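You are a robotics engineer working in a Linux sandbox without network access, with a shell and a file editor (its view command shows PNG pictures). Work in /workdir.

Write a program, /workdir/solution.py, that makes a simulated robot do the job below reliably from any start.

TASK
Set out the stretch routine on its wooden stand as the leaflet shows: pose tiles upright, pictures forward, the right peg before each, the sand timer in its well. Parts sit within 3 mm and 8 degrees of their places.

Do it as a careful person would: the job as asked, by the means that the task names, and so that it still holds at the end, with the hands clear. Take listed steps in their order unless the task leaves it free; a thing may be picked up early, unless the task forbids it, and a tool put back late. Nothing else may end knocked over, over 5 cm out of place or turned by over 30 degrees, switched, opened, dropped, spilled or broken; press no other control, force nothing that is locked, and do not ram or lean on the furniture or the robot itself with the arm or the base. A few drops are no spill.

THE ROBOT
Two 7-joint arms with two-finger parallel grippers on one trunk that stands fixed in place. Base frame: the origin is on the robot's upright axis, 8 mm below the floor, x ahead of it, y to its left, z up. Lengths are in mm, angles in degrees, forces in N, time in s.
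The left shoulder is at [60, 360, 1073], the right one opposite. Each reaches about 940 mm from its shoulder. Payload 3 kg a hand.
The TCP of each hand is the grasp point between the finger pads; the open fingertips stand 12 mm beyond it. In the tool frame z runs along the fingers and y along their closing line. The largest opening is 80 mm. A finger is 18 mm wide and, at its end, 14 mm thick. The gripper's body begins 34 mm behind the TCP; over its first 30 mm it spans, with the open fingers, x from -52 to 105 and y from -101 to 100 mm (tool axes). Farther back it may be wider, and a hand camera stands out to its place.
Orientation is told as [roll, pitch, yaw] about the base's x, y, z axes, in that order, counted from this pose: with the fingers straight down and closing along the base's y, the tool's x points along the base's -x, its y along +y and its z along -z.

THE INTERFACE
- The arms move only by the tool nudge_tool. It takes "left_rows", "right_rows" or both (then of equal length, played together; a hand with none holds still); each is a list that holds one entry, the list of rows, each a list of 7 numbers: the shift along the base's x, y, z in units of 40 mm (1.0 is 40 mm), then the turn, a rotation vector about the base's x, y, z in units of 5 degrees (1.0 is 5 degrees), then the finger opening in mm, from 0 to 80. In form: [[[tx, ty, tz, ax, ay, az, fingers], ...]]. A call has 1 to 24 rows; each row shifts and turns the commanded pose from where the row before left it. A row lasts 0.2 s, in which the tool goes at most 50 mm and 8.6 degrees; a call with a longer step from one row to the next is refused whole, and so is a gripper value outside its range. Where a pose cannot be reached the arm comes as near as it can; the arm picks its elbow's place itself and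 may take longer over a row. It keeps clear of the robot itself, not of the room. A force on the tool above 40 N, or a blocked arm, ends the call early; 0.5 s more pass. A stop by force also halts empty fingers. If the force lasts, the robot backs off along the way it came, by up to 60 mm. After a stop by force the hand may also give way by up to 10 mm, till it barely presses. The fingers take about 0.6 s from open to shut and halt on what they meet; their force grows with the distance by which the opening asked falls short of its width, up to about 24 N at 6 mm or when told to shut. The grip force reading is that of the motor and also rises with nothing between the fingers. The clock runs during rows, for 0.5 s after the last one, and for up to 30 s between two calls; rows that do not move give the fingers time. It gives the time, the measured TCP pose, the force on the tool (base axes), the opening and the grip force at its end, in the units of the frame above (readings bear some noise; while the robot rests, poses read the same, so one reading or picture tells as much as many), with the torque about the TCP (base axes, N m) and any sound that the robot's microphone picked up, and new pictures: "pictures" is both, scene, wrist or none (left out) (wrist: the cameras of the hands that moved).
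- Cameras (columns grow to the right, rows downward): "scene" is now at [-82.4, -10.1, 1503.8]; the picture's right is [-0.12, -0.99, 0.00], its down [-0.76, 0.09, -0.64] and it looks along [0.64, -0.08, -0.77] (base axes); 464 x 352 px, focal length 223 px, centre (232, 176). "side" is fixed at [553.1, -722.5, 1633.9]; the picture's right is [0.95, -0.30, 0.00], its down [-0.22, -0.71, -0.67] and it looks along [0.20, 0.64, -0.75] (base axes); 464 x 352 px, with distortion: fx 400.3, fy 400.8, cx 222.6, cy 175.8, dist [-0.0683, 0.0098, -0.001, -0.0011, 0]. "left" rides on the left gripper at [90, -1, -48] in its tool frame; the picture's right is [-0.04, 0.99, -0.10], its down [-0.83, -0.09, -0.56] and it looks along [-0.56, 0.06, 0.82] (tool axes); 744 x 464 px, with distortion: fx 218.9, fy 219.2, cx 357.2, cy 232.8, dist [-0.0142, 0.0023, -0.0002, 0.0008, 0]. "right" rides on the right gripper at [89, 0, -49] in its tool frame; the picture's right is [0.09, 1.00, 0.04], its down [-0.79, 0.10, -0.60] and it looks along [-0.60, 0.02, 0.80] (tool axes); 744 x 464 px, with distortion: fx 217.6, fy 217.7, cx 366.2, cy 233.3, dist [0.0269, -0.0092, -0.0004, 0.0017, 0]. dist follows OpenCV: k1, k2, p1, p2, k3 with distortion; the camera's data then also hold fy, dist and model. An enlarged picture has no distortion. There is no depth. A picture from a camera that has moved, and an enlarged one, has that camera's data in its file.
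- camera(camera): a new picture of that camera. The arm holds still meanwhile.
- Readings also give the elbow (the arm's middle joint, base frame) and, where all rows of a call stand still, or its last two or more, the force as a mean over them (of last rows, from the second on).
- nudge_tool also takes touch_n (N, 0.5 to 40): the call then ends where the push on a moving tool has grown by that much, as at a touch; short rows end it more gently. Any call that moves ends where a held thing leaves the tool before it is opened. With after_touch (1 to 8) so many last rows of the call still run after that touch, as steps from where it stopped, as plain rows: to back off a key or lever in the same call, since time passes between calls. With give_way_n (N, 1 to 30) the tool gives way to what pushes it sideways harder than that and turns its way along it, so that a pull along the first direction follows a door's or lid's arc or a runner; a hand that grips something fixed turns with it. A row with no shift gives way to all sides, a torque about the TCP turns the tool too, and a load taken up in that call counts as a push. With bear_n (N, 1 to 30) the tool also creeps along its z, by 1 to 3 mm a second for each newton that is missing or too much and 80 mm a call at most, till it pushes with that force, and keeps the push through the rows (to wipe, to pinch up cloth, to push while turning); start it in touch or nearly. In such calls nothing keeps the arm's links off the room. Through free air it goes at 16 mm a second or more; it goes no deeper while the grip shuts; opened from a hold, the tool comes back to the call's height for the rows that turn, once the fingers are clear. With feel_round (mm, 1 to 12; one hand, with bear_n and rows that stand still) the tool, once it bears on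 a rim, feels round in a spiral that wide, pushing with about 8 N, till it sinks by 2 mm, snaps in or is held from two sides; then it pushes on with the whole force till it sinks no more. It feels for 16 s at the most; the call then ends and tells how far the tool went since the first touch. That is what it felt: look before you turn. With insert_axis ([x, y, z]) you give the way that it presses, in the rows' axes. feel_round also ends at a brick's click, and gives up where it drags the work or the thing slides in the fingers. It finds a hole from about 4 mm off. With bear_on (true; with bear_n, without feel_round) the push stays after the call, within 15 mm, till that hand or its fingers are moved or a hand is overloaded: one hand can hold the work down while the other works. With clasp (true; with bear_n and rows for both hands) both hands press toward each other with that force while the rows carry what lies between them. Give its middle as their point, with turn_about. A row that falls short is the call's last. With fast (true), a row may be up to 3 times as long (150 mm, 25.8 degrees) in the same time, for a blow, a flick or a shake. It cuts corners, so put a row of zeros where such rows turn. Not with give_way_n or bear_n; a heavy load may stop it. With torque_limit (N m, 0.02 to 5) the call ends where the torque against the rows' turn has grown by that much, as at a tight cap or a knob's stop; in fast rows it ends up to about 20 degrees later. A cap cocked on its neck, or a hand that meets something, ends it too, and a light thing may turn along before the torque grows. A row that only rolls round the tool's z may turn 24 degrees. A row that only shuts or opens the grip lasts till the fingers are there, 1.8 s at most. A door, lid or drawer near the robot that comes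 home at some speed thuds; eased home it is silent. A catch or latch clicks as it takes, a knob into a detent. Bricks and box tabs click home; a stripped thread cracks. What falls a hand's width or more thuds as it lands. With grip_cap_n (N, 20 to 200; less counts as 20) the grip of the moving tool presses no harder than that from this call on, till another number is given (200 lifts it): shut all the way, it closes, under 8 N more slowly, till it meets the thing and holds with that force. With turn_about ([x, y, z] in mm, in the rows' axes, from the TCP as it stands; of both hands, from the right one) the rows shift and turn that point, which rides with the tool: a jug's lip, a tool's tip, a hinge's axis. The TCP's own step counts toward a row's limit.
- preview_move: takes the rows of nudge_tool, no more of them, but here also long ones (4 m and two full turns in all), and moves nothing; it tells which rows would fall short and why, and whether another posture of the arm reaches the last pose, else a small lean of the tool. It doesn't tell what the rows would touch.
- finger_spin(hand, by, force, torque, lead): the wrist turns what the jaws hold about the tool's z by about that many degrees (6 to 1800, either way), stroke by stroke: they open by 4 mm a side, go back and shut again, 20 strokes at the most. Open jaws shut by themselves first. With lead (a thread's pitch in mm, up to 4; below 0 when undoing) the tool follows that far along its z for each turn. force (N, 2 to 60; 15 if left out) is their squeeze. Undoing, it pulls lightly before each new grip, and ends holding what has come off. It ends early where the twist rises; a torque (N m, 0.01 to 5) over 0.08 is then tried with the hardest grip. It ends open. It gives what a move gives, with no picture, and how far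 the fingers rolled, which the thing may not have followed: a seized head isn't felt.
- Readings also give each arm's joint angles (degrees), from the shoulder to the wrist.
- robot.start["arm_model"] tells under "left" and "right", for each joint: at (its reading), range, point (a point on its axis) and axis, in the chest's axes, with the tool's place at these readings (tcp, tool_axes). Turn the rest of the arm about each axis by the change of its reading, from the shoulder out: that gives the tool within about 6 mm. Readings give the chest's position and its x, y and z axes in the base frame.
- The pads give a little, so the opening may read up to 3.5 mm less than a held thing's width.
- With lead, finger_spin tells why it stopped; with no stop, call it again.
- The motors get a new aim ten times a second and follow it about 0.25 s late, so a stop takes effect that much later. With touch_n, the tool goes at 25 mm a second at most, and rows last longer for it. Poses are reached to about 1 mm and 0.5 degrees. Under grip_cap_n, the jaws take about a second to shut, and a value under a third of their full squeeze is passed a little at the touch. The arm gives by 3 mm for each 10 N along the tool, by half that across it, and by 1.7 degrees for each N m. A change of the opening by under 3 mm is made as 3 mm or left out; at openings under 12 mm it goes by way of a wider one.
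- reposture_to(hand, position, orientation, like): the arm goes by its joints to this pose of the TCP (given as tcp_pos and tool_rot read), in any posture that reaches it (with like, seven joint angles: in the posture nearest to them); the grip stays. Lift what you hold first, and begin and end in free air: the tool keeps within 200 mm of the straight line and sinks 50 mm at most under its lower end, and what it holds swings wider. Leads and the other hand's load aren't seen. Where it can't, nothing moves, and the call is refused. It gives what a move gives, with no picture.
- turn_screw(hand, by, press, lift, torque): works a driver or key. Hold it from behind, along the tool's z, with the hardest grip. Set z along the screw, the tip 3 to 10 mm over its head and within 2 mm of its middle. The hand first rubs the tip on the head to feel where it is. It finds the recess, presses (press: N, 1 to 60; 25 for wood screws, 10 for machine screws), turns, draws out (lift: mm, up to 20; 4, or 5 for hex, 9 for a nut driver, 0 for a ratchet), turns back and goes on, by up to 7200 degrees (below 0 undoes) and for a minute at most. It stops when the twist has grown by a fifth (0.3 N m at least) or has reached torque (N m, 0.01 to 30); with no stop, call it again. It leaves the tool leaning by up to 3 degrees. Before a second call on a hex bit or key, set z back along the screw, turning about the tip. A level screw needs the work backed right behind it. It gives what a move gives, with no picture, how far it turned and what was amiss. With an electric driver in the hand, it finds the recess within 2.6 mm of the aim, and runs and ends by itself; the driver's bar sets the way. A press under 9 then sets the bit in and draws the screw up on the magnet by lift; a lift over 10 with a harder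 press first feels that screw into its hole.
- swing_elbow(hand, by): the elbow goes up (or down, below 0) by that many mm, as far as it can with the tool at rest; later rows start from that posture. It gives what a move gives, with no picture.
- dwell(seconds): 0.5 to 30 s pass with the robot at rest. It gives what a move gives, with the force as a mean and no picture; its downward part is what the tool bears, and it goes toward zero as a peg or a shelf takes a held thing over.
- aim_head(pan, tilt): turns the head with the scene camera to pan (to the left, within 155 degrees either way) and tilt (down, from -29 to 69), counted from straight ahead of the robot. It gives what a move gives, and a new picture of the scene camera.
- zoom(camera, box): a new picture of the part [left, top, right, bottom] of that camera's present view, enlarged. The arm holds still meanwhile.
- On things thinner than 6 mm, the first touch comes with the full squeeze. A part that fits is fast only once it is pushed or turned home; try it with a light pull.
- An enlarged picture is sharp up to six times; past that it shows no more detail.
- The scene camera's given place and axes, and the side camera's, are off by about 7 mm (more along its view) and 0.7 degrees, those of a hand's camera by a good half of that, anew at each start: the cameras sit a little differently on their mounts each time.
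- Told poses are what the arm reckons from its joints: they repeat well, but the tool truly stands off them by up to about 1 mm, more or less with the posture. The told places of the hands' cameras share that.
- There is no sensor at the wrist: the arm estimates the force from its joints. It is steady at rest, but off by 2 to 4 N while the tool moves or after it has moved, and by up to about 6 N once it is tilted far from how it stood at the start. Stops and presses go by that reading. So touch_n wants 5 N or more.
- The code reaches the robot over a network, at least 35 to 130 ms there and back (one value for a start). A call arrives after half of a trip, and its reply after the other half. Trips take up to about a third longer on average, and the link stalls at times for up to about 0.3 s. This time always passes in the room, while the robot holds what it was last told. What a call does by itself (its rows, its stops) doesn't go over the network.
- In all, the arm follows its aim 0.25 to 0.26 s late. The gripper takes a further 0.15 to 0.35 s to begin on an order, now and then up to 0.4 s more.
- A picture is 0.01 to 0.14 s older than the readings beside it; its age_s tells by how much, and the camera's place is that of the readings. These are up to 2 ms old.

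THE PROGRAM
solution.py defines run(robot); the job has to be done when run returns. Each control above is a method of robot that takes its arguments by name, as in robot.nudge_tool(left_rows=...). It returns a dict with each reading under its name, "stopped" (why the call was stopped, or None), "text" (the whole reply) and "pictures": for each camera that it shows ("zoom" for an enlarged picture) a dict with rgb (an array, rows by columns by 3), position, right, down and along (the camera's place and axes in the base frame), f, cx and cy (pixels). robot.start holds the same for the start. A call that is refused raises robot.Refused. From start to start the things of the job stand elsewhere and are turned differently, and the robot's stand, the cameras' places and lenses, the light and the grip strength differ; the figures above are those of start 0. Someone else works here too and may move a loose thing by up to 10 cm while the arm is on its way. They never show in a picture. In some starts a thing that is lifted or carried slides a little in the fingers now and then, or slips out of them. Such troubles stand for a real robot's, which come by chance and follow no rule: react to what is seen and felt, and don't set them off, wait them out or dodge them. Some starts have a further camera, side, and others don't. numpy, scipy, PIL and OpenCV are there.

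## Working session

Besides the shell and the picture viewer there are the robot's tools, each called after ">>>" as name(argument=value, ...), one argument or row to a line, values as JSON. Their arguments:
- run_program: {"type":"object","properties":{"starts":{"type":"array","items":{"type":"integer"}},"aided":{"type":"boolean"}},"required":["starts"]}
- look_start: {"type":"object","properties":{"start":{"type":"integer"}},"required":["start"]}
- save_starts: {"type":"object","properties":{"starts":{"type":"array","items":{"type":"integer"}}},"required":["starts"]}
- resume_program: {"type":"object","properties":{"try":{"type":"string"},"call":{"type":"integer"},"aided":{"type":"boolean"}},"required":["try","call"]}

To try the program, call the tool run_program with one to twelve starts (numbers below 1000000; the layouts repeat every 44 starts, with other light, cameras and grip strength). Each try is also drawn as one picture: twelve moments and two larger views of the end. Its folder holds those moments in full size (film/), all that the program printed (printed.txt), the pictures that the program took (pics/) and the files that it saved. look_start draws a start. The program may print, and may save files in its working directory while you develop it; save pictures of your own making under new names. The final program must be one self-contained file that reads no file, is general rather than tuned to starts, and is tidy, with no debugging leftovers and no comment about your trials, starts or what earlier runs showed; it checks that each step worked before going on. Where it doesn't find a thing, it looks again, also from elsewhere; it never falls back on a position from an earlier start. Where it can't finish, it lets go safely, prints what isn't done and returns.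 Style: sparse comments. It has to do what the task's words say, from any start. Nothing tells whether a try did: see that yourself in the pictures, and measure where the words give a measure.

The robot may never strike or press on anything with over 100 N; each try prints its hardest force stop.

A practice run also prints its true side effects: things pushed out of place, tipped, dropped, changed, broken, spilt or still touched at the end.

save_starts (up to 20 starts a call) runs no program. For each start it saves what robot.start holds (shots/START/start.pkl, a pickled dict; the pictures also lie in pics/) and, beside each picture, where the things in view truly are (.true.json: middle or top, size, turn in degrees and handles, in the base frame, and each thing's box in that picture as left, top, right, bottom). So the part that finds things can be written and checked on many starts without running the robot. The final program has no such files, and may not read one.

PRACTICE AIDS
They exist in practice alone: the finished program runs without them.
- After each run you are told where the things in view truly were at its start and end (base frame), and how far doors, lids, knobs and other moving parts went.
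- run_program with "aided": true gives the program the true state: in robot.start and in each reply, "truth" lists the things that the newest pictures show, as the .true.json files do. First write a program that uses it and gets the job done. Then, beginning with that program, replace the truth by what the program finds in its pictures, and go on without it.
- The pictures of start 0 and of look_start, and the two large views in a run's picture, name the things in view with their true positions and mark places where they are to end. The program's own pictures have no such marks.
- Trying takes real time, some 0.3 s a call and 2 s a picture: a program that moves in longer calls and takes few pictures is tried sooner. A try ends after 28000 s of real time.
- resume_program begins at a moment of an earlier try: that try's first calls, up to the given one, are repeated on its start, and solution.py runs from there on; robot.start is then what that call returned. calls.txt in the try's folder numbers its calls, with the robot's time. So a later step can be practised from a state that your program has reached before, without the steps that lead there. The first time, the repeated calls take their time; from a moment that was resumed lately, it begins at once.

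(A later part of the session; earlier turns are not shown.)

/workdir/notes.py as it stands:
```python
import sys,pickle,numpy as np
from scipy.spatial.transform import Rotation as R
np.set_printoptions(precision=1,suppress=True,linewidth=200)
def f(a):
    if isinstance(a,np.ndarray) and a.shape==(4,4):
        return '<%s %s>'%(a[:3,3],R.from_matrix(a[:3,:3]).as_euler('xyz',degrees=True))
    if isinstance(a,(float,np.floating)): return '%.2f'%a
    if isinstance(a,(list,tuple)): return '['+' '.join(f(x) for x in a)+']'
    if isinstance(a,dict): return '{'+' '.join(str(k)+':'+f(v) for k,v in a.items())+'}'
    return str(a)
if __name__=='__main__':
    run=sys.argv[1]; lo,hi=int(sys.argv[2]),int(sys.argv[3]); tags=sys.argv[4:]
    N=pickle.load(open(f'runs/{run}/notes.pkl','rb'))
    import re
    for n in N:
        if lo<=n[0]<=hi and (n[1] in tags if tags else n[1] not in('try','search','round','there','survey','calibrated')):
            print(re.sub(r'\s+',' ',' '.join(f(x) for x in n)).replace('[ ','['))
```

```bash
cd /workdir && ls runs | tail -20 && python summ.py 023_start160 | head -60 && python notes.py 023_start160 0 60 calibrated stand tint | cut -c1-600
```

```text
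021_start148
021_start149
021_start62
021_start64
022_start150
022_start151
022_start152
022_start153
023_start154
023_start155
023_start156
023_start157
023_start158
023_start159
023_start160
023_start161
023_start162
023_start163
023_start178
023_start179
== 023_start160
 [survey 56 missing ['teal tile', 'white peg']] [survey 76 missing []]
76 pink tile c2.1 l w52 l5 ->stand !82 the pink tile does not seem to be where it was !stand1,1 !stand0,0 !stand0,0 !stand0,0 !stand0,0 !stand0,0 [survey 106 missing ['purple tile']] [survey 128 missing ['purple tile']]
128 pink tile c1.5 l w52 l2 ->stand !135 the pink tile does not seem to be where it was !stand3,3 !stand0,0 !stand0,0 !stand0,0 !stand0,0 !stand0,0 [survey 156 missing ['purple tile']] !stand5,5 [survey 180 missing ['purple tile']]
180 pink tile c1.7 l w52 l2 ->stand !187 the white sand timer does not seem to be where it was [survey 211 missing ['purple tile']] !stand5,5 !stand0,0 !stand0,0 !stand0,0 !stand14,4 !stand10,3 [survey 232 missing []]
232 pink tile c2.0 l w52 l2 ->stand !239 the red peg does not seem to be where it was [survey 258 missing ['purple tile']] !stand0,0 !stand0,0 !stand0,0 !stand0,0 !stand14,4 !stand11,3 [survey 279 missing ['white sand timer']]
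279 pink tile c1.9 l w52 l8 ->stand g(0,52.2) SLIDE@291[-21.   0.  -1.] !REGRIP
294 pink tile c2.2 l w52 l8 ->stand g(-0,52.2) SLIDE@305[-22.   0.   0.] !REGRIP -2 -19 ok
320 orange tile c3.5 l w8 l2 ->stand !326 the orange tile does not seem to be where it was [survey 347 missing ['purple tile']] [survey 370 missing ['purple tile']]
370 orange tile c1.5 l w52 l11 ->stand !376 the orange tile does not seem to be where it was !stand5,5 !stand0,0 !stand0,0 !stand0,0 !stand0,0 !stand0,0 [survey 398 missing ['purple tile']] !stand7,6 [survey 420 missing ['purple tile']]
420 orange tile c1.6 l w52 l1 ->stand !425 the pink tile does not seem to be where it was !stand3,3 !stand0,0 !stand0,0 !stand0,0 !stand0,0 !stand0,0 [survey 445 missing ['purple tile']] [survey 465 missing []]
465 orange tile c1.9 l w52 l11 ->stand !473 the hand met something on its way to the orange tile [survey 496 missing []]
496 orange tile c2.1 l w52 l1 ->stand !501 the yellow tile does not seem to be where it was !stand3,3 !stand0,0 !stand0,0 !stand0,0 !stand0,0 !stand0,0 [survey 523 missing []]
523 orange tile c2.5 l w52 l11 ->stand !532 the hand met something on its way to the orange tile !stand4,4 [survey 555 missing []]
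579 yellow tile c2.1 l w52 l19 ->stand g(0,52.4) FAIL !594 the yellow tile has slipped out of the fingers [survey 615 missing []]
615 pink tile c15.9 l w72 l3 ->rack !622 the left arm did not get there: out of reach !stand7,5 !stand0,0 !stand0,0 !stand0,0 !stand0,0 !stand0,0 [survey 643 missing []]
643 orange tile c1.0 l w52 l31 ->stand g(-1,51.6) 9 9 PECK9 PECK9 PECK9 PECK9 PECK9 PECK9 PECK9 PECK9 PECK8 PECK9 PECK9 PECK8 FAIL 7 7 PECK6 PECK6 PECK6 PECK4 PECK5 PECK4 FAIL -3 -5 ok !729 the orange tile does not go into its seat !stand2,2 [survey 748 missing []]
748 !DRAG orange tile c0.8 r by [-23.  -9.] pressed 1.4 F[ 0. -0.  4.] dragged 0.0 F[0. 0. 1.] !stand2,2 !stand0,0 !stand0,0 !stand0,0 !stand0,0 !stand0,0 [survey 777 missing []]
777 orange tile c2.4 l w52 l22 ->stand !783 the orange tile does not seem to be where it was !stand3,3 [survey 807 missing []]
807 pink tile c14.6 l w72 l6 ->rack !814 the left arm did not get there: out of reach [survey 835 missing []]
835 pink tile c15.3 l w72 l9 ->rack !841 the pink tile does not seem to be where it was !stand4,4 !stand0,0 !stand0,0 !stand0,0 !stand0,0 !stand0,0 [survey 861 missing []]
861 orange tile c3.0 l w52 l22 ->stand !866 the yellow tile does not seem to be where it was !stand0,0 !stand6,6 !stand0,0 [survey 889 missing []]
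889 pink tile c15.9 l w72 l5 ->rack !893 the left arm did not get there: out of reach !stand5,5 !stand0,0 !stand0,0 !stand0,0 !stand0,0 !stand0,0 [survey 913 missing []]
913 yellow tile c4.9 l w8 l29 ->stand !918 the black peg does not seem to be where it was [survey 938 missing []]
961 yellow tile c3.5 l w8 l30 ->stand !967 the yellow tile does not seem to be where it was [survey 991 missing []]
991 yellow tile c4.0 l w8 l30 ->stand !997 the yellow tile does not seem to be where it was [survey 1020 missing []]
1020 !DRAG yellow tile c4.1 r by [-85.  31.] pressed -0.0 F[ 0. -1. -1.] [survey 1048 missing []]
1048 yellow tile c4.5 l w8 l30 ->stand g(-0,8.0) SLIDE@1064[16.  0. -9.] FAIL SLIDE@1070[ 7.  0. 14.] FAIL FAIL !1081 the yellow tile met something above its seat [survey 1108 missing []]
1108 pink tile c16.0 l w72 l8 ->mat !1115 the left arm did not get there: out of reach !stand1,1 !stand0,0 !stand0,0 !stand0,0 !stand11,3 !stand11,3 [survey 1135 missing []]
1135 yellow tile c1.0 l w52 l21 ->stand g(0,52.8) 7 7 PECK6 PECK6 PECK6 PECK6 PECK6 PECK6 PECK6 PECK6 PECK6 PECK5 PECK6 PECK6 FAIL 8 7 PECK8 PECK8 PECK7 PECK7 PECK7 PECK7 PECK7 PECK7 PECK7 PECK7 PECK7 PECK7 FAIL 6 7 PECK6 PECK6 PECK6 PECK6 PECK6 PECK6 PECK6 PECK6 PECK6 PECK6 PECK6 PECK6 FAIL !1257 the yellow tile does not go into its seat !stand1,1 !stand0,0 !stand0,0 [survey 1284 missing []]
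1284 !DRAG yellow tile c0.3 l by [  9. -49.] pressed 2.4 F[-2.  1.  1.] dragged 0.0 F[-2.  1.  0.] [survey 1316 missing []]
1338 green tile c2.6 l w52 l10 ->stand g(0,51.2) FAIL 5 4 PECK4 PECK4 PECK4 PECK3 PECK3 PECK3 ok !1382 the stand does not seem to be where it was !stand0,0 !stand0,0 !stand0,0 !stand0,0 !stand0,0 !stand0,0 [survey 1402 missing []]
1402 yellow tile c1.1 r w52 l48 ->stand !1408 the yellow tile does not seem to be where it was !stand2,2 [survey 1426 missing []]
1426 yellow tile c1.0 l w52 l29 ->stand g(-0,52.0) SLIDE@1437[19.  0. 19.] !REGRIP !1440 the yellow tile could not be lifted safely !stand6,6 !stand0,0 !stand0,0 !stand0,0 !stand0,0 !stand0,0 [survey 1462 missing []]
1462 green tile c1.4 r w52 l21 ->stand g(0,51.6) FAIL -2 -6 ok !1490 the stand does not seem to be where it was
31 calibrated <[697. 82.9 826.1] [0. 0. -1.1]> {scene:[<[4.3 -4.6 2.3] [0.6 0.4 0.6]> [103.3 106.5 104.4]] left:[<[-9.6 3. -3.9] [1.3 0.2 -0. ]> [98. 101.8 102. ]] right:[<[-3.8 3.2 -13.3] [-0.1 -0.4 -0.1]> [93.2 95.2 101.2]]} [6 4 8 6 4 6 8 5 8 6]
56 stand 11 8 <[701. 83. 825.1] [0. 0. -1.2]>
56 tint -3.14
```

```bash
cd /workdir && wc -l src/*.py && cat src/c_view.py
```

```text
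  102 src/a_base.py
  134 src/b_parts.py
  209 src/c_view.py
  109 src/d_leaflet.py
  180 src/d_see.py
   39 src/dev_tail.py
  157 src/e_scene.py
  168 src/f_arm.py
  283 src/g_plan.py
  589 src/h_job.py
 1970 total


# ---------------------------------------------------------------- pictures

class View:
    """A picture, freed of distortion."""

    def __init__(self, picture, camera):
        axes = np.array([picture['right'], picture['down'], picture['along']]).T
        self.told = pose(picture['position'], turn_of(axes))
        self.camera = camera
        self.focal = np.array([picture['f'], picture.get('fy', picture['f'])], np.float32)
        self.centre = np.array([picture['cx'], picture['cy']], np.float32) - 0.5
        self.rgb = np.asarray(picture['rgb'], np.float32)
        self.size = np.array(self.rgb.shape[1::-1])
        self.border = np.array([2, 2])
        if picture.get('dist') is not None:
            lens = np.eye(3)
            lens[[0, 1], [0, 1]], lens[:2, 2] = self.focal, self.centre
            maps = cv2.initUndistortRectifyMap(lens, np.array(picture['dist'], float), None, lens,
                                               tuple(self.size.tolist()), cv2.CV_32FC1)
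            self.rgb = cv2.remap(self.rgb, *maps, cv2.INTER_CUBIC,
                                 borderMode=cv2.BORDER_REPLICATE).clip(0, 255)
            source = np.stack(maps, -1)
            outside = ((source < 0) | (source > self.size - 1)).any(-1)
            blank = np.argwhere(outside)[:, ::-1] / self.size
            self.border = 2 + self.size * np.minimum(blank, 1 - blank).min(1).max(initial=0)
        self.hand = []

    @property
    def pose(self):
        return self.told @ self.camera.mount

    def project(self, points):
        local = apply(inverse(self.pose).astype(points.dtype), points)
        return local[..., :2] / np.maximum(local[..., 2:], 1) * self.focal + self.centre

    def shows(self, pixels):
        return ((pixels > self.border) & (pixels < self.size - 1 - self.border)).all(-1)

    def mm_per_pixel(self, point):
        return (point - self.pose[:3, 3]) @ self.pose[:3, 2] / self.focal[0]

    def colours(self, pixels):
        return sample(self.rgb, pixels) / self.camera.grey

    def sees(self, points, blockers):
        """Which of the points lie in the picture, hidden by neither the hand nor a blocker."""
        eye = self.pose[:3, 3].astype(np.float32)
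        rays = (points - eye).astype(np.float32)
        ranges = norm(rays)
        rays /= ranges[:, None]
        seen = self.shows(self.project(points))
        for middle, half in self.hand + blockers:
            toward = (middle[:3, 3] - eye).astype(np.float32)
            grazing = toward @ toward - half @ half
            near = np.nonzero(seen & (rays @ toward > (grazing ** 0.5 if grazing > 0 else -1e9)))[0]
            if len(near):
                slowness = 1 / (middle[:3, :3].T @ rays[near].T + 1e-9)
                at = (toward @ middle[:3, :3])[:, None] * slowness
                spread = half[:, None] * abs(slowness)
                enter, leave = (at - spread).max(0), (at + spread).min(0)
                seen[near] = (enter > leave) | (leave < 0) | (enter > ranges[near] - 2)
        return seen


class Camera:
    """A camera with the correction of its told pose and the colour that the grey mat has in it."""

    def __init__(self, robot, name):
        self.robot, self.name = robot, name
        self.mount = np.eye(4)
        self.grey = np.ones(3, np.float32)

    def look(self):
        return View(self.robot.camera(camera=self.name)['pictures'][self.name], self)

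    def zoom(self, view, points):
        """An enlarged picture of the points; view is what the camera shows at present."""
        pixels = view.project(points).clip(0, view.size)
        half = max(np.ptp(pixels, axis=0) / view.size).clip(1 / 6, 1) * view.size / 2
        middle = ((pixels.min(0) + pixels.max(0)) / 2).clip(half, view.size - half)
        frame = np.r_[middle - half, middle + half].round().astype(int).tolist()
        enlarged = View(self.robot.zoom(camera=self.name, box=frame)['pictures']['zoom'], self)
        enlarged.hand = view.hand
        return enlarged


def sample(image, pixels):
    """Interpolated values of an image at any array of pixels."""
    flat = pixels.reshape(-1, 2).astype(np.float32)
    padded = np.pad(flat, ((0, 1024 - len(flat) % 1024), (0, 0))).reshape(-1, 1024, 2)
    values = cv2.remap(image, padded, None, cv2.INTER_LINEAR, borderMode=cv2.BORDER_REPLICATE)
    values = values.reshape((-1,) + image.shape[2:])[:len(flat)]
    return values.reshape(pixels.shape[:-1] + image.shape[2:])


def closed(image, size):
    return cv2.morphologyEx(image, cv2.MORPH_CLOSE, np.ones((int(size) | 1,) * 2, np.uint8))


def find_stand(view, middle, spread):
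    """The stand's pose from its eight dark slots, searched round (x, y, z, yaw), or None."""
    warm = view.rgb[..., 0] - 0.4 * view.rgb[..., 2]
    warm = cv2.GaussianBlur(np.log(warm.clip(0) + 12), (0, 0), 0.7)
    inner = np.array([(0, -18, 0), (0, -6, 0), (0, 6, 0), (0, 18, 0)])
    outer = np.array([(0, -36, 0), (-11, -6, 0), (11, 6, 0), (0, 34, 0)])
    points = (SLOTS[:, None] + np.stack([inner, outer])[:, None]).reshape(-1, 3)

    def rate(guesses):
        pixels = view.project(apply(level(*guesses.T).astype(np.float32), points))
        values = sample(warm, pixels).reshape(len(guesses), 2, 8, 4)
        contrast = (values[:, 1] - values[:, 0]).clip(-0.3, 0.6) / 0.6
        return (contrast.mean(2) + contrast.min(2)).mean(1) / 2

    step = np.array([6, 12, 25, 3.0])
    counts = np.ceil(np.array(spread) / step)
    guesses = grid(*[np.arange(-n, n + 1) for n in counts]) * step + middle
    for scale in (0.5, 0.25, 0.12, 0):
        scores = np.concatenate([rate(guesses[i:i + 8000]) for i in range(0, len(guesses), 8000)])
        best = guesses[np.argsort(-scores)[:60]]
        guesses = best.repeat(50, 0) + RANDOM.normal(size=(3000, 4)) * step * scale
        guesses = guesses.clip(np.subtract(middle, spread), np.add(middle, spread))
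    return level(*np.median(best, axis=0)) if scores.max() > 0.45 else None


def find_digits(view, stand, blockers, within=8):
    """The pixels of the middles of the digits printed on the stand, by the digits' index."""
    found, step = {}, 0.25
    side = np.arange(-within - 12, within + 12, step)
    patch = grid(side, side, [0]).reshape(len(side), len(side), 3)
    plane = patch + UP
    around = apply(stand, (DIGITS[:, None] + grid((-7, 0, 7), (-5, 0, 5), [0])).reshape(-1, 3))
    for index in np.nonzero(view.sees(around, blockers).reshape(8, -1).all(1))[0]:
        digit = DIGITS[index]
        pixels = view.project(apply(stand, patch + digit))
        grey = sample(view.rgb, pixels)[..., :2].mean(-1)
        dark = grey < 0.72 * closed(cv2.GaussianBlur(grey, (0, 0), 2), 7 / step)
        count, labels, stats, middles = cv2.connectedComponentsWithStats(dark.astype(np.uint8))
        for label in range(1, count):
            width, height = stats[label, 2:4] * step
            if not (7.5 < width < 12.5 and 12 < height < 16.5
                    and norm(middles[label] * step + side[0]) < within):
                continue
            away = cv2.distanceTransform((labels != label).astype(np.uint8), cv2.DIST_L2, 3) * step
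            ink, ring = away < 1.5, (away >= 1.5) & (away < 3)
            wood = plane @ np.linalg.lstsq(plane[ring], grey[ring], rcond=None)[0]
            shade = 1 - grey / np.maximum(wood, 1)
            if abs(shade[ring]).max() < 0.25 and view.shows(pixels[ring]).all():
                middle = np.average(patch[ink], 0, (shade[ink] - 0.05).clip(0))
                found[index] = view.project(apply(stand, middle + digit))
    return found


def digit_errors(view, digits, stand):
    points = apply(stand, DIGITS[list(digits)])
    errors = view.project(points) - np.array(list(digits.values()))
    return errors * view.mm_per_pixel(points)[:, None]


def fit_stand(view, digits, stand, trust):
    """The stand's pose by one view's digits; trust is how far (x, y, z, yaw) may be off."""
    def errors(change):
        return np.r_[digit_errors(view, digits, stand @ level(*change)).ravel() / 0.15,
                     change / trust]
    return stand @ level(*least_squares(errors, np.zeros(4), loss='soft_l1', f_scale=2).x)


def calibrate(sightings, cameras, stand):
    """Corrects the cameras' mounts so that all views agree; gives the stand's pose.

    As each arm reckons its place a little wrongly, each camera may find the stand a little aside.
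    """
    sightings = [(view, digits) for view, digits in sightings if len(digits) >= 2]

    def errors(values):
        changes, asides = values[4:].reshape(-1, 8), {}
        for camera, change in zip(cameras, changes):
            camera.mount, asides[camera] = pose(change[:3], change[3:6]), (*change[6:], 0)
        out = [values[:4] / 100, (changes / (4, 4, 4, 0.4, 0.4, 0.4, 0.6, 0.6)).ravel()]
        for view, digits in sightings:
            found = shifted(stand @ level(*values[:4]), asides.get(view.camera, 0))
            off = digit_errors(view, digits, found)
            # The arm's own error shifts all digits of a view alike, so their mean counts less.
            out += [(off - off.mean(0)).ravel() / 0.15, off.mean(0) / 0.3]
        return np.concatenate(out)
    values = least_squares(errors, np.zeros(4 + 8 * len(cameras)), loss='soft_l1', f_scale=2).x
    errors(values)
    return stand @ level(*values[:4])


def follow_stand(views, before, blockers):
    """The stand's pose near the one it had, which leads to the most digits in their places."""
    most, best = 0, before
    for stand in before @ pose(grid((0, -30, 30, -60, 60), (0, -35, 35), [0])):
        for within in (25, 8):
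            hiding = placed(blockers, stand @ inverse(before))
            sightings = [(view, find_digits(view, stand, hiding, within)) for view in views]
            stand = calibrate(sightings, [], stand)
        fitting = [index for view, digits in sightings if digits
                   for index, off in zip(digits, digit_errors(view, digits, stand))
                   if norm(off) < 2]
        note('stand', len(fitting), len(set(fitting)), stand)
        # A fit at another height has taken one row for the other.
        if len(fitting) > most and abs(stand[2, 3] - before[2, 3]) < 10:
            most, best = len(fitting), stand
        if len(set(fitting)) > 6:
            break
    return best
```

```bash
cd /workdir && cat src/h_job.py
```

```text
# ---------------------------------------------------------------- the job

# Where the left hand takes pictures from (the right one mirrored): x, y, z, lean and twist.
CALIBRATION_POSTS = [(50, 0, 140, 15, 0), (0, 70, 140, 25, -90), (-20, 0, 140, 10, -180),
                     (30, 0, 135, 50, -180)]
SURVEY_POSTS = [(110, 140, 150, 30, -180), (-40, 60, 150, 30, -180), (-140, 190, 150, 30, -180)]
SEATED = (2.5, 6)
PECKS = [(0, 0), (1.6, 0), (-1.6, 0), (0, 1.6), (0, -1.6), (3.2, 0), (-3.2, 0)]


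class Job:
    def __init__(self, robot):
        self.robot = robot
        self.arms = [Arm(robot, name) for name in ('left', 'right')]
        self.head = Camera(robot, 'scene')
        self.scene = self.planner = None
        self.goals, self.mishaps, self.doubted, self.put_aside = {}, [], [], []
        self.setbacks, self.impasses = Counter(), 0

    # Moving about

    def too_near(self, arm, tools, opening=None):
        """Which of the poses bring the hand or its load too near to something."""
        obstacles = self.scene.solids() + self.scene.keep_outs() if self.scene else []
        bodies = [(hand_boxes(arm.width), 10)]
        if opening is not None:
            bodies.append((finger_boxes(opening), 10))
        if arm.part:
            kind = arm.part.kind
            bodies.append((placed(kind.boxes, arm.held), 10 if kind is PEG else 16))
        near = np.zeros(tools.size // 16, bool)
        for boxes, sag in bodies:
            near[gaps(shifted(tools.reshape(-1, 4, 4), -sag * UP), boxes, obstacles, 8)[0]] = True
        return near.reshape(tools.shape[:-2])

    def way(self, arm, *ends, opening=None):
        """Stops that lead to above each of the ends, every leg just over what lies under it."""
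        stops = []
        for leg in zip((arm.aim, *ends), ends):
            for height in min(tool[2, 3] for tool in leg) + np.arange(0, 240, 8):
                first, last = (arm.within_reach(shifted(tool, max(height - tool[2, 3], 0) * UP), 3)
                               for tool in leg)
                tools = np.array([first] + arm.between(first, last, 15))
                if not self.too_near(arm, tools, opening).any():
                    break
            stops += [first, last]
        return stops

    def travel(self, arm, end):
        arm.go(*self.way(arm, end), end)

    def fall_risks(self, arm, legs):
        """For each row of poses, how bad it is for a load: long, high or near the table's edge."""
        rises, blocked = np.zeros(legs.shape[:-3]), np.ones(legs.shape[:-3], bool)
        while blocked.any():
            raised = shifted(legs[blocked], rises[blocked, None, None] * UP)
            blocked[blocked] = self.too_near(arm, raised).any(1)
            rises += 12 * blocked
        feet = (inverse(self.scene.mat.pose) @ legs @ arm.held)[..., :3, 3]
        exposure = 1 + (OPEN_GROUND[0][0] - feet[..., 0]).clip(0).mean(-1) / 20
        steps = np.diff(legs[..., :3, :], axis=-3)
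        lengths = np.sum(norm(steps[..., 3]) + 170 * norm(steps[..., 0]), -1)
        lengths += (110 + rises + 90 * (rises > 0)) * (lengths > 1)
        return lengths * exposure * (0.2 + ((feet[..., 0, 2] + rises) / 80) ** 2)

    def way_out(self, arm, tool, turns):
        """Stops that take a load to the open ground before the stand, where it is to be turned.

        They lead round tall things where that is safer than to pass over them.
        """
        mat = self.scene.mat.pose
        start = apply(inverse(mat) @ tool @ arm.held, arm.part.kind.heart)
        ends = (start.clip(*OPEN_GROUND) + grid([0], range(-80, 81, 40), [0])).clip(*OPEN_GROUND)
        routes = np.array([[(0, 0), (lane, first * y), (lane, last * y), (x, y), (x, y)]
                           for x, y, _ in np.unique(ends, axis=0) - start
                           for lane in range(-100, 121, 20)
                           for first, last in ((0, 0), (0, 1), (0.5, 0.5), (0.5, 1), (1, 1))])
        shifts = np.linspace(routes[:, :-1], routes[:, 1:], len(turns), axis=2) @ mat[:3, :2].T
        legs = pose(shifts) @ np.broadcast_arrays(tool, tool, tool, pose(tool[:3, 3], turns))
        beyond = (10 - arm.spare_reach(legs[:, 1:, 0])).clip(0)
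        best = legs[np.argmin(self.fall_risks(arm, legs).sum(1) + 20 * beyond.max(1))]
        return [leg[-1] for leg in best if norm((leg[-1] - leg[0])[:3, 3]) > 1]

    def low_way(self, arm, end):
        """A way for a load, by the open ground unless it is short."""
        if norm((end - arm.aim)[:2, 3]) < 80 and norm(turn_of(inverse(end) @ arm.aim)) < 20:
            return self.way(arm, end)
        turns = turn_of(np.array(arm.between(arm.aim, end)))
        turns = turns[np.linspace(0, len(turns) - 1, 9).astype(int)]
        out, back = (self.way_out(arm, tool, turns) for tool in (arm.aim, end))
        return self.way(arm, *out, *back[::-1], end)

    def park(self, but=None):
        for arm in self.arms:
            if arm is not but and not arm.rests():
                try:
                    self.travel(arm, arm.rest)
                except Trouble:
                    raised = shifted(arm.pose, (arm.rest - arm.pose)[2, 3] * UP)
                    arm.go(arm.within_reach(raised, 40))
                arm.unwind()

    def look_from(self, arm, frame, post):
        x, y, z, lean, twist = post
        tool = frame @ pose((x, y * arm.side, z), (0, -lean, 0)) @ level(0, 0, 0, twist * arm.side)
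        self.park(but=arm)
        with suppress(Trouble):
            self.travel(arm, arm.within_reach(tool @ TOOL_DOWN, 25))
        return arm.look()

    # Looking things over

    def find_stand_by_head(self):
        for pan, tilt in ((0, 40), (0, 50), (18, 40), (-18, 40)):
            wide = View(self.robot.aim_head(pan=pan, tilt=tilt)['pictures']['scene'], self.head)
            middle = np.array([750, 10 * pan, 810])
            view = self.head.zoom(wide, middle + grid((-150, 300), (-400, 400), [20]))
            stand = find_stand(view, (*middle, 0), (180, 220, 25, 12))
            if stand is not None:
                return stand
        raise Trouble('the stand is not to be seen')

    def head_views(self, frame):
        self.park()
        wide = self.head.look()
        halves = [grid((-160, 150), (-10 * side, 340 * side), (0, 70)) for side in (1, -1)]
        return [self.head.zoom(wide, apply(frame, half)) for half in halves]

    def calibrate_cameras(self):
        self.park()
        stand = self.find_stand_by_head()
        views = self.head_views(stand)
        sightings = [(view, find_digits(view, stand, [])) for view in views]
        for arm, post in itertools.product(self.arms, CALIBRATION_POSTS):
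            views.append(self.look_from(arm, stand, post))
            seen = find_stand(views[-1], (*stand[:3, 3], yaw_of(stand)), (45, 36, 25, 3))
            if seen is not None:
                sightings.append((views[-1], find_digits(views[-1], seen, [])))
        cameras = [self.head] + [arm.camera for arm in self.arms]
        stand = calibrate(sightings, cameras, stand)
        bare = apply(stand, grid((-60, -50, -40), np.arange(-130, 150, 10), [0]))
        for camera in cameras:
            camera.grey = np.median(np.concatenate(
                [sample(view.rgb, view.project(bare[view.sees(bare, placed(STAND.boxes, stand))]))
                 for view in views if view.camera is camera]), axis=0)
        note('calibrated', stand, {c.name: (c.mount, c.grey) for c in cameras}, [len(d) for _, d in sightings])
        self.scene = Scene(stand)
        self.planner = Planner(self.scene, self.arms, self.mishaps)

    def leaflet_views(self):
        mat = self.scene.mat.pose
        self.park()
        for spread in (270, 420):
            behind = apply(mat, grid((250, 450), (-spread, spread), (0, 280)))
            yield self.head.zoom(self.head.look(), behind)
        for arm in self.arms:
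            yield self.look_from(arm, mat, (0, 0, 170, 25, 0))

    def read_routine(self):
        for view in self.leaflet_views():
            routine = read_leaflet(view, apply(self.scene.mat.pose, (350, 0, 130)))
            if routine:
                tiles = [Part(TILE, colour, figure=figure) for colour, figure, _ in routine]
                pegs = [Part(PEG, colour) for _, _, colour in routine]
                timer = [Part(TIMER, 'white')]
                self.scene.parts = tiles + timer + pegs
                self.goals = {seat: part.colour for parts in (tiles, pegs, timer)
                              for seat, part in zip(self.scene.sockets[parts[0].kind], parts)}
                return
        raise Trouble('the leaflet cannot be read')

    def survey(self, retry):
        """Looks from all round, from other places in a retry, and finds everything anew."""
        scene = self.scene
        posts = SURVEY_POSTS + retry * RANDOM.uniform(-15, 15, (3, 5)) * (1, 1, 0, 0, 0)
        views = [self.look_from(arm, scene.mat.pose, post)
                 for arm in sorted(self.arms, key=Arm.rests) for post in posts]
        views += self.head_views(scene.mat.pose)
        scene.move(scene.stand, follow_stand(views, scene.stand.pose, scene.others()))
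        scene.find(views, least=0.48 - 0.02 * retry)
        for fixture in scene.racks + [scene.strip]:
            fixture.pose = refine(fixture, fixture.pose, views, scene.solids(fixture), ON_A_TOP)
        note('survey', [(str(p), p.pose) for p in scene.parts + scene.fixtures])

    def check_place(self, part, view):
        """Makes sure that a part is still where it was, as far as the view shows that place."""
        shifts, blockers = grid(*[np.arange(-12, 13, 1.5)] * 2, [0]), self.scene.solids(part)
        poses, near = pose(shifts) @ part.pose, norm(shifts) < 3.1
        hits, counts = np.add(evidence(part, poses, [view], blockers),
                              edge_evidence(part, poses, view, blockers))
        scores = hits / (counts + 10)
        note('there', str(part), counts[near].min(), scores[near].max(), scores.max(), view.mm_per_pixel(part.pose[:3, 3]))
        if counts[near].min() > 40 and scores[near].max() < max(0.3, scores.max() - 0.12):
            # A doubt is raised once for each place; if the survey finds the part there, that holds.
            if not any(norm(part.pose[:3, 3] - place) < 3 for place in self.doubted):
                self.doubted.append(part.pose[:3, 3])
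                raise Trouble(f'the {part} does not seem to be where it was')

    # Taking and putting

    def reach_for(self, move, opening):
        """Brings the hand to just above the part and looks at it; gives the corrected tool pose."""
        arm, part, scene, rise = move.arm, move.part, self.scene, approach(move.part, move.tool)
        grip, above = inverse(part.pose) @ move.tool, shifted(move.tool, rise)
        self.park(but=arm)
        first, last = self.way(arm, above, opening=opening)
        arm.go(first)
        arm.set_fingers(opening)
        arm.go(last, above)
        view = arm.look()
        for other in scene.parts:
            if other is part or (other.boxes and not scene.socket_of(other)
                                 and norm(other.pose[:3, 3] - arm.pose[:3, 3]) < 200):
                self.check_place(other, view)
        turnable = part.kind is TILE or abs(part.pose[2, 2]) < 0.9
        part.pose = refine(part, part.pose, [view], scene.solids(part),
                           (2, 2, 0.2, 0.2, 0.2, 3 if turnable else 0.01))
        note('seen', str(part), part.pose)
        arm.go(shifted(part.pose @ grip, rise - 8 * unit(rise)))
        return part.pose @ grip

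    def drag(self, move):
        arm = move.arm
        note('drag', str(move.part), move.cost, arm.name, move.tool, move.drag)
        self.setbacks[move.part] += 1
        self.mishaps.append((arm, move.tool, 1))
        short = arm.feel(shifted(self.reach_for(move, 0), -6 * UP), 6)
        note('pressed', short, arm.force)
        if 1 < short < 10:
            arm.play([shifted(arm.pose, -2 * UP)] * 2)
            arm.feel(shifted(arm.aim, move.drag), 14)
            note('dragged', 0, arm.force)
        arm.go(shifted(arm.aim, 25 * UP), step=10)

    def grasp(self, move):
        arm, part, rise = move.arm, move.part, approach(move.part, move.tool)
        opening = self.planner.opening(move)
        tool = self.reach_for(move, opening)
        short = arm.feel(tool, 8)
        if short > 3:
            arm.go(shifted(arm.aim, rise))
            raise Trouble(f'the hand met something on its way to the {part}')
        arm.set_fingers(move.width - SQUEEZE)
        note('gripped', str(part), short, arm.width, arm.force)
        if not -4 < arm.width - move.width < 2:
            arm.set_fingers(opening)
            arm.go(shifted(arm.aim, rise), step=8)
            raise Trouble(f'the fingers did not get hold of the {part}')
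        off = inverse(arm.pose) @ tool
        arm.held = pose(off[:3, 3] * (1, 0, 1), turn_of(off) * (0, 1, 0)) @ move.held
        arm.part, arm.taken, part.pose = part, arm.pose, None

    def take(self, move):
        """Lifts the part, unless the arm cannot reach both ends of the move or the hold is poor."""
        arm, (_, seat, spin) = move.arm, self.planner.put(move, move.held, move.onward)
        stops = [shifted(move.tool, approach(move.part, move.tool)), move.tool,
                 seat.pose @ spin @ inverse(move.held)]
        note('move', str(move.part), move.cost, arm.name, move.width, move.tool, str(seat.fixture), seat.pose)
        self.park(but=arm)
        if not arm.reaches(*stops):
            self.mishaps.append((arm, stops[2 if arm.reaches(*stops[:2]) else 1], np.inf))
            note('unreachable')
            return False
        self.grasp(move)
        origin = arm.pose @ arm.held
        shifts = grid(*[np.arange(-1.5, 1.6, 0.5)] * 3)
        guesses = pose(shifts) @ arm.held
        scores = closeness(arm.part, arm.pose @ guesses, self.close_up(arm, arm.look()),
                           self.scene.solids())
        arm.apparent = guesses[np.argmax(scores - 0.01 * norm(shifts) ** 2)]
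        note('reference', str(arm.part), arm.pose @ arm.held, arm.pose @ arm.apparent)
        # What sticks in a fixture is drawn out along itself.
        buried = touching(placed(move.part.kind.boxes, origin), self.scene.furniture(), within=-5)
        way = origin[:3, 2] * np.sign(origin[2, 2] + 0.3) if buried else UP
        stuck = arm.feel(shifted(arm.aim, 22 * way), 9) > 3
        if not stuck and self.holds_well(arm, move):
            return True
        note('regrip', stuck)
        self.mishaps.append((arm, move.tool, 0.3))
        arm.feel(shifted(arm.taken, -2 * UP), 7)
        if not stuck and (arm.pose @ arm.held)[2, 3] > origin[2, 3] + 3:
            # It does not go back, and would topple if it were let go.
            note('carry on')
            arm.go(shifted(arm.aim, 10 * UP), step=7)
            return True
        self.let_go(arm, origin)
        if stuck or not self.scene.socket_of(move.part):
            raise Trouble(f'the {move.part} could not be lifted safely')
        return False

    def holds_well(self, arm, move):
        self.check_hold(arm, arm.look())
        pads, before = (apply(inverse(held), 3 * UP) for held in (arm.held, move.held))
        kind = arm.part.kind
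        return norm(pads - before) < 5 or (abs(pads - kind.heart) < kind.half).all()

    @staticmethod
    def close_up(arm, view):
        if arm.part.kind is not PEG:
            return view
        around = apply(arm.pose @ arm.held, grid((-20, 20), (-20, 20), (-14, 40)))
        return arm.camera.zoom(view, around)

    def check_hold(self, arm, view):
        """Notes how the part has slid between the fingers; downward is the likeliest way."""
        view, blockers = self.close_up(arm, view), self.scene.solids()
        slides = grid(np.arange(-22, 23), [0], np.arange(-22, 23))
        slides = slides[norm(slides) < (12 if arm.part.kind is PEG else 30)]
        downs = unit(np.linspace(-arm.taken[2, :3], -arm.pose[2, :3], 9) * (1, 0, 1))
        along = slides @ downs.T
        askew = np.sqrt((norm(slides) ** 2 - abs(along).max(1) ** 2).clip(0))
        doubt = 0.035 + 0.08 * (along.max(1) < 0) + 0.06 * (askew - 0.8).clip(0, 2)
        scores = closeness(arm.part, arm.pose @ pose(slides) @ arm.apparent, view, blockers)
        least = 4.5 if arm.part.kind is TILE else 2.1
        slide = slides[np.argmax(scores - doubt * (norm(slides) > least))]
        if norm(slide) > least:
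            arm.held, arm.apparent = shifted(arm.held, slide), shifted(arm.apparent, slide)
        note('hold', str(arm.part), arm.pose @ arm.held, slide, scores[norm(slides) < 2.1].max(), scores.max())

    def check_tilt(self, arm):
        """Notes how the part has turned between the fingers; tells whether it has."""
        x, z, tilts = grid(range(-4, 5), range(-4, 5), range(-30, 31, 2)).T
        changes = level(x, 0, z) @ pose(turn=np.outer(tilts, (0, 1, 0)))
        scores = closeness(arm.part, arm.pose @ changes @ arm.apparent,
                           self.close_up(arm, arm.look()), self.scene.solids())
        best = np.argmax(scores - 0.07 * (tilts != 0))
        note('tilt', x[best], z[best], tilts[best], scores[tilts == 0].max(), scores.max())
        if tilts[best]:
            arm.held, arm.apparent = changes[best] @ arm.held, changes[best] @ arm.apparent
        return tilts[best] != 0

    def check_seat(self, seat, view, load):
        """Measures where the seat's fixture stands, by the same picture as the part in the hand."""
        scene, fixture = self.scene, seat.fixture
        blockers = scene.solids(fixture) + load
        if fixture is scene.stand:
            digits = find_digits(view, fixture.pose, blockers)
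            note('digits', list(digits))
            if len(digits) >= 2:
                scene.move(fixture, fit_stand(view, digits, fixture.pose, (2, 2, 0.7, 0.5)))
            elif not digits and len(find_digits(view, fixture.pose, blockers, 36)) >= 2:
                raise Trouble('the stand does not seem to be where it was')
        elif seat.depth:
            scene.move(fixture, refine(fixture, fixture.pose, [view], blockers, ON_A_TOP))
        note('seat', str(fixture), fixture.pose)

    def line_up(self, arm, seat, spin):
        """Brings the part to just above its seat; gives the tool's pose that seats it."""
        tool = seat.pose @ spin @ inverse(arm.held)
        arm.go(*self.low_way(arm, shifted(tool, (seat.depth + 20) * UP)))
        for _ in range(4):
            view = arm.look()
            self.check_hold(arm, view)
            self.check_seat(seat, view, placed(arm.part.kind.boxes, arm.pose @ arm.held))
            tool = seat.pose @ spin @ inverse(arm.held)
            above = shifted(tool, (seat.depth + 6) * UP)
            off = arm.pose[:3, 3] - above[:3, 3]
            arm.go(shifted(above, np.clip(off[2], 0, 18) * UP), step=15)
            if norm(off) < 3:
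                break
            if off[2] > 3 and arm.feel(above, 8) > 3:
                raise Trouble(f'the {arm.part} met something above its seat')
        return tool

    def lower(self, arm, seat, tool):
        """Lowers the part into its seat; where it meets the rim, it tries again a little aside."""
        sideways, rim = across(tool[:3, 1], UP), None
        for onward, aside in PECKS if seat.depth else PECKS[:1]:
            target = shifted(tool, onward * np.cross(sideways, UP) + aside * sideways - 2 * UP)
            if onward or aside:
                lifted = shifted(arm.pose, 3 * UP)
                arm.go(lifted, shifted(target, (lifted[2, 3] - target[2, 3]) * UP))
            short = arm.feel(target, 12 if seat.depth else 7) - 2
            note('lower', onward, aside, short, arm.force)
            if 2.5 < short < seat.depth - 0.5:
                arm.wiggle()
                short = arm.feel(target, 15) - 2
                note('lower', onward, aside, short, arm.force)
            if short < -1.2:
                short += arm.feel(shifted(target, -18 * UP), 7) - 18
                note('lower', onward, aside, short, arm.force)
            if short < (min(seat.depth - 6, 5) if seat.depth else 8):
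                return
            # Where the rim seems to sink, the part is giving way between the fingers.
            rim = rim or min(short, seat.depth)
            if short < rim - 2.5:
                break
        raise Trouble(f'the {arm.part} does not go into its seat')

    def put(self, move):
        """Seats the part; where that fails it goes elsewhere, and all is looked over anew."""
        arm, onward, trouble, failed = move.arm, move.onward, None, []
        for _ in range(3):
            cost, seat, spin = self.planner.put(move, arm.held, onward)
            try:
                if np.isfinite(cost):
                    self.lower(arm, seat, self.line_up(arm, seat, spin))
                    note('put', str(move.part), True, arm.force)
                    self.let_go(arm, seat.pose @ spin)
            except Trouble as failure:
                note('put', str(move.part), False, arm.force)
                trouble = failure
                if arm.part:
                    arm.go(shifted(arm.aim, 22 * UP), step=7)
                    if not self.check_tilt(arm):
                        failed.append(seat.fixture)
                        self.mishaps.append((arm, seat.pose @ spin @ inverse(arm.held), 2))
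            if not arm.part:
                break
            seats = self.scene.stopovers(move.part)
            costs = self.planner.onward(move.part, move.goals, seats)[1]
            onward = {seat: costs.get(seat, 20) + 10 * (seat.fixture in failed) for seat in seats}
        if trouble or arm.part:
            raise trouble or Trouble(f'there is no seat for the {move.part}')

    def set_down(self, arm):
        """Puts what the hand holds down as it is, on a free spot near the middle of the mat."""
        scene, part = self.scene, arm.part
        corners, spots = apply(arm.pose @ arm.held, part.kind.corners), scene.spots()[::23]
        tools = pose(spots - (*corners.mean(0)[:2], corners[:, 2].min())) @ arm.pose
        remoteness = norm(spots - apply(scene.mat.pose, (-50, 0, 0))) / 100
        for height in range(0, 60, 10):
            tools = shifted(tools, min(height, 10) * UP)
            costs = self.planner.hand_costs(part, tools, np.full(len(tools), arm.width))
            costs = costs[self.arms.index(arm)] + remoteness
            hovering = shifted(tools, 12 * UP) @ arm.held
            costs[gaps(hovering, part.kind.boxes, scene.solids(), 8)[0]] += 10
            if np.isfinite(costs.min()):
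                self.travel(arm, shifted(tools[costs.argmin()], 20 * UP))
                arm.feel(shifted(tools[costs.argmin()], -(height + 10) * UP), 7)
                return self.let_go(arm, arm.pose @ arm.held)
        raise Trouble(f'there is no room for the {part}')

    @staticmethod
    def let_go(arm, at):
        part, arm.part = arm.part, None
        part.pose = at
        arm.set_fingers(arm.opening + SQUEEZE + FINGER_PLAY)
        arm.go(shifted(arm.aim, approach(part, arm.aim)), step=10)

    def slide_stand(self, handle, by):
        """Slides the stand along its x; the tile in the given slot serves as a handle."""
        stand, tile = self.scene.stand, self.holder(handle)
        shift, slack = by * stand.pose[:3, 0], 5 * np.sign(by) * stand.pose[:3, 0]
        ends = shifted(tile.pose @ GRIPS[TILE].poses, shift + slack)
        move = self.planner.best_grip(tile, np.array([arm.strain(ends) for arm in self.arms]))
        if np.isinf(move.cost):
            raise Trouble('the stand cannot be taken hold of')
        self.mishaps.append((move.arm, move.tool, 0.2))
        self.grasp(move)
        arm, start = move.arm, move.arm.aim
        short = arm.feel(shifted(start, shift + slack), 25)
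        shift *= np.clip(1 - (short - 2) / abs(by), 0, 1)
        note('slid', by, short, arm.force)
        arm.go(shifted(start, shift), step=4)
        self.scene.move(stand, shifted(stand.pose, shift))
        self.let_go(arm, handle.pose)

    # The whole

    def holder(self, goal):
        """The part that sits rightly in a goal, if any."""
        for part in self.scene.parts:
            if (part.kind is goal.kind and part.colour == self.goals[goal] and part.pose is not None
                    and (goal.misfit(part.pose) < SEATED).all()):
                return part
        return None

    def open_goals(self, but=()):
        """The goals that are still to be filled, each with the parts that could fill it."""
        holders = {goal: self.holder(goal) for goal in self.goals}
        loose = [part for part in self.scene.parts
                 if part.pose is not None and part not in (*holders.values(), *but)]
        return [(goal, [part for part in loose if part.kind is goal.kind and part.colour == colour])
                for goal, colour in self.goals.items() if not holders[goal]]

    def make_room(self, space, but=None):
        """A move that takes one of the parts in the space out of it, if there is one."""
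        for part in self.scene.parts:
            if part is not but and self.put_aside.count(part) < 3:
                if touching(part.boxes, space, 2) and (move := self.planner.aside(part, space)):
                    self.put_aside.append(part)
                    return move
        return None

    def next_move(self, first=None):
        """A grip, else a move that makes room for one, else the same for a drag."""
        given_up = [part for part, count in self.setbacks.items() if count >= 10]
        pairs = self.open_goals(self.put_aside + given_up)
        pairs.sort(key=lambda pair: pair[0] is not first)
        stubborn = [(goal, [part for part in parts if self.setbacks[part] in (4, 7)])
                    for goal, parts in pairs]
        for kind, chosen in (DragPlanner, stubborn), (Planner, pairs), (DragPlanner, pairs):
            if move := kind(self.scene, self.arms, self.mishaps).choose(chosen):
                return move
            lenient = kind(self.scene, self.arms, self.mishaps, toll=3)
            if blocked := lenient.choose(chosen):
                space = lenient.space(blocked)
                if not touching(self.scene.others(blocked.part), space, within=-0.5):
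                    return blocked
                if move := self.make_room(space, but=blocked.part):
                    return move
        return self.planner.choose(self.open_goals(given_up))

    def shortfall(self):
        """How much nearer the stand has to be for the arms to reach its back row well."""
        bare = Planner(Scene(self.scene.mat.pose), self.arms, [])
        for pull in (0, 20, 28, 36):
            bare.scene.stand.pose = self.scene.mat.pose @ pose((-pull, 0, 0))
            slots = [seat.pose for seat in bare.scene.sockets[TILE][:4]]
            costs = bare.grip_costs(self.scene.parts[0], slots, GRIPS[TILE])[0] + GRIPS[TILE].costs
            if costs.min((0, 2, 3)).max() < 0.7:
                break
        return pull

    def step(self):
        """Does the next thing that there is to do; tells whether there was any."""
        scene, handle = self.scene, self.scene.sockets[TILE][6]
        pull = self.shortfall()
        busy = any(parts for _, parts in self.open_goals())
        # After an impasse the stand goes back, which widens the ground before it.
        wanted = pull if busy and self.impasses in (0, 2) else 0
        off = (inverse(scene.stand.pose) @ scene.mat.pose)[0, 3] - wanted
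        if not pull or abs(off) < 6:
            move = self.next_move()
        elif not self.holder(handle):
            move = self.next_move(first=handle)
        elif not (move := self.make_room([box((-32 + min(off, 0), -12), (-185, 185), (0, 24),
                                              scene.stand.pose)])):
            self.slide_stand(handle, off)
            self.survey(0)
            return True
        try:
            if move and move.drag is not None:
                self.drag(move)
                self.survey(0)
            elif move and self.take(move):
                self.put(move)
        except Trouble:
            self.setbacks[move.part] += 1
            self.mishaps.append((move.arm, move.tool, 0.5))
            raise
        self.impasses += busy and not move
        return bool(move)

    def clear_hands(self):
        for arm in self.arms:
            try:
                if arm.part:
                    self.set_down(arm)
            except Trouble:
                self.park()
                raise

    def set_out(self):
        self.calibrate_cameras()
        self.read_routine()
        steps = idle = 0
        for _ in range(40):
            try:
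                self.clear_hands()
                self.survey(retry=idle)
                idle += 1
                if self.scene.missing() and idle < 2:
                    continue
                while steps < 90 and self.step():
                    steps, idle = steps + 1, 0
            except (Trouble, self.robot.Refused) as trouble:
                print(trouble)
                note('trouble', str(trouble))
                idle = 0
            if idle >= (4 if self.open_goals() else 1):
                return


def run(robot):
    job = Job(robot)
    for stage in (job.set_out, job.clear_hands, job.park):
        try:
            stage()
        except (Trouble, robot.Refused) as trouble:
            print(trouble)
    if not job.goals:
        print('not done: nothing has been set out')
    for goal, colour in job.goals.items():
        if not job.holder(goal):
            print(f'not done: the {colour} {goal.kind.name} is not in its place')
```

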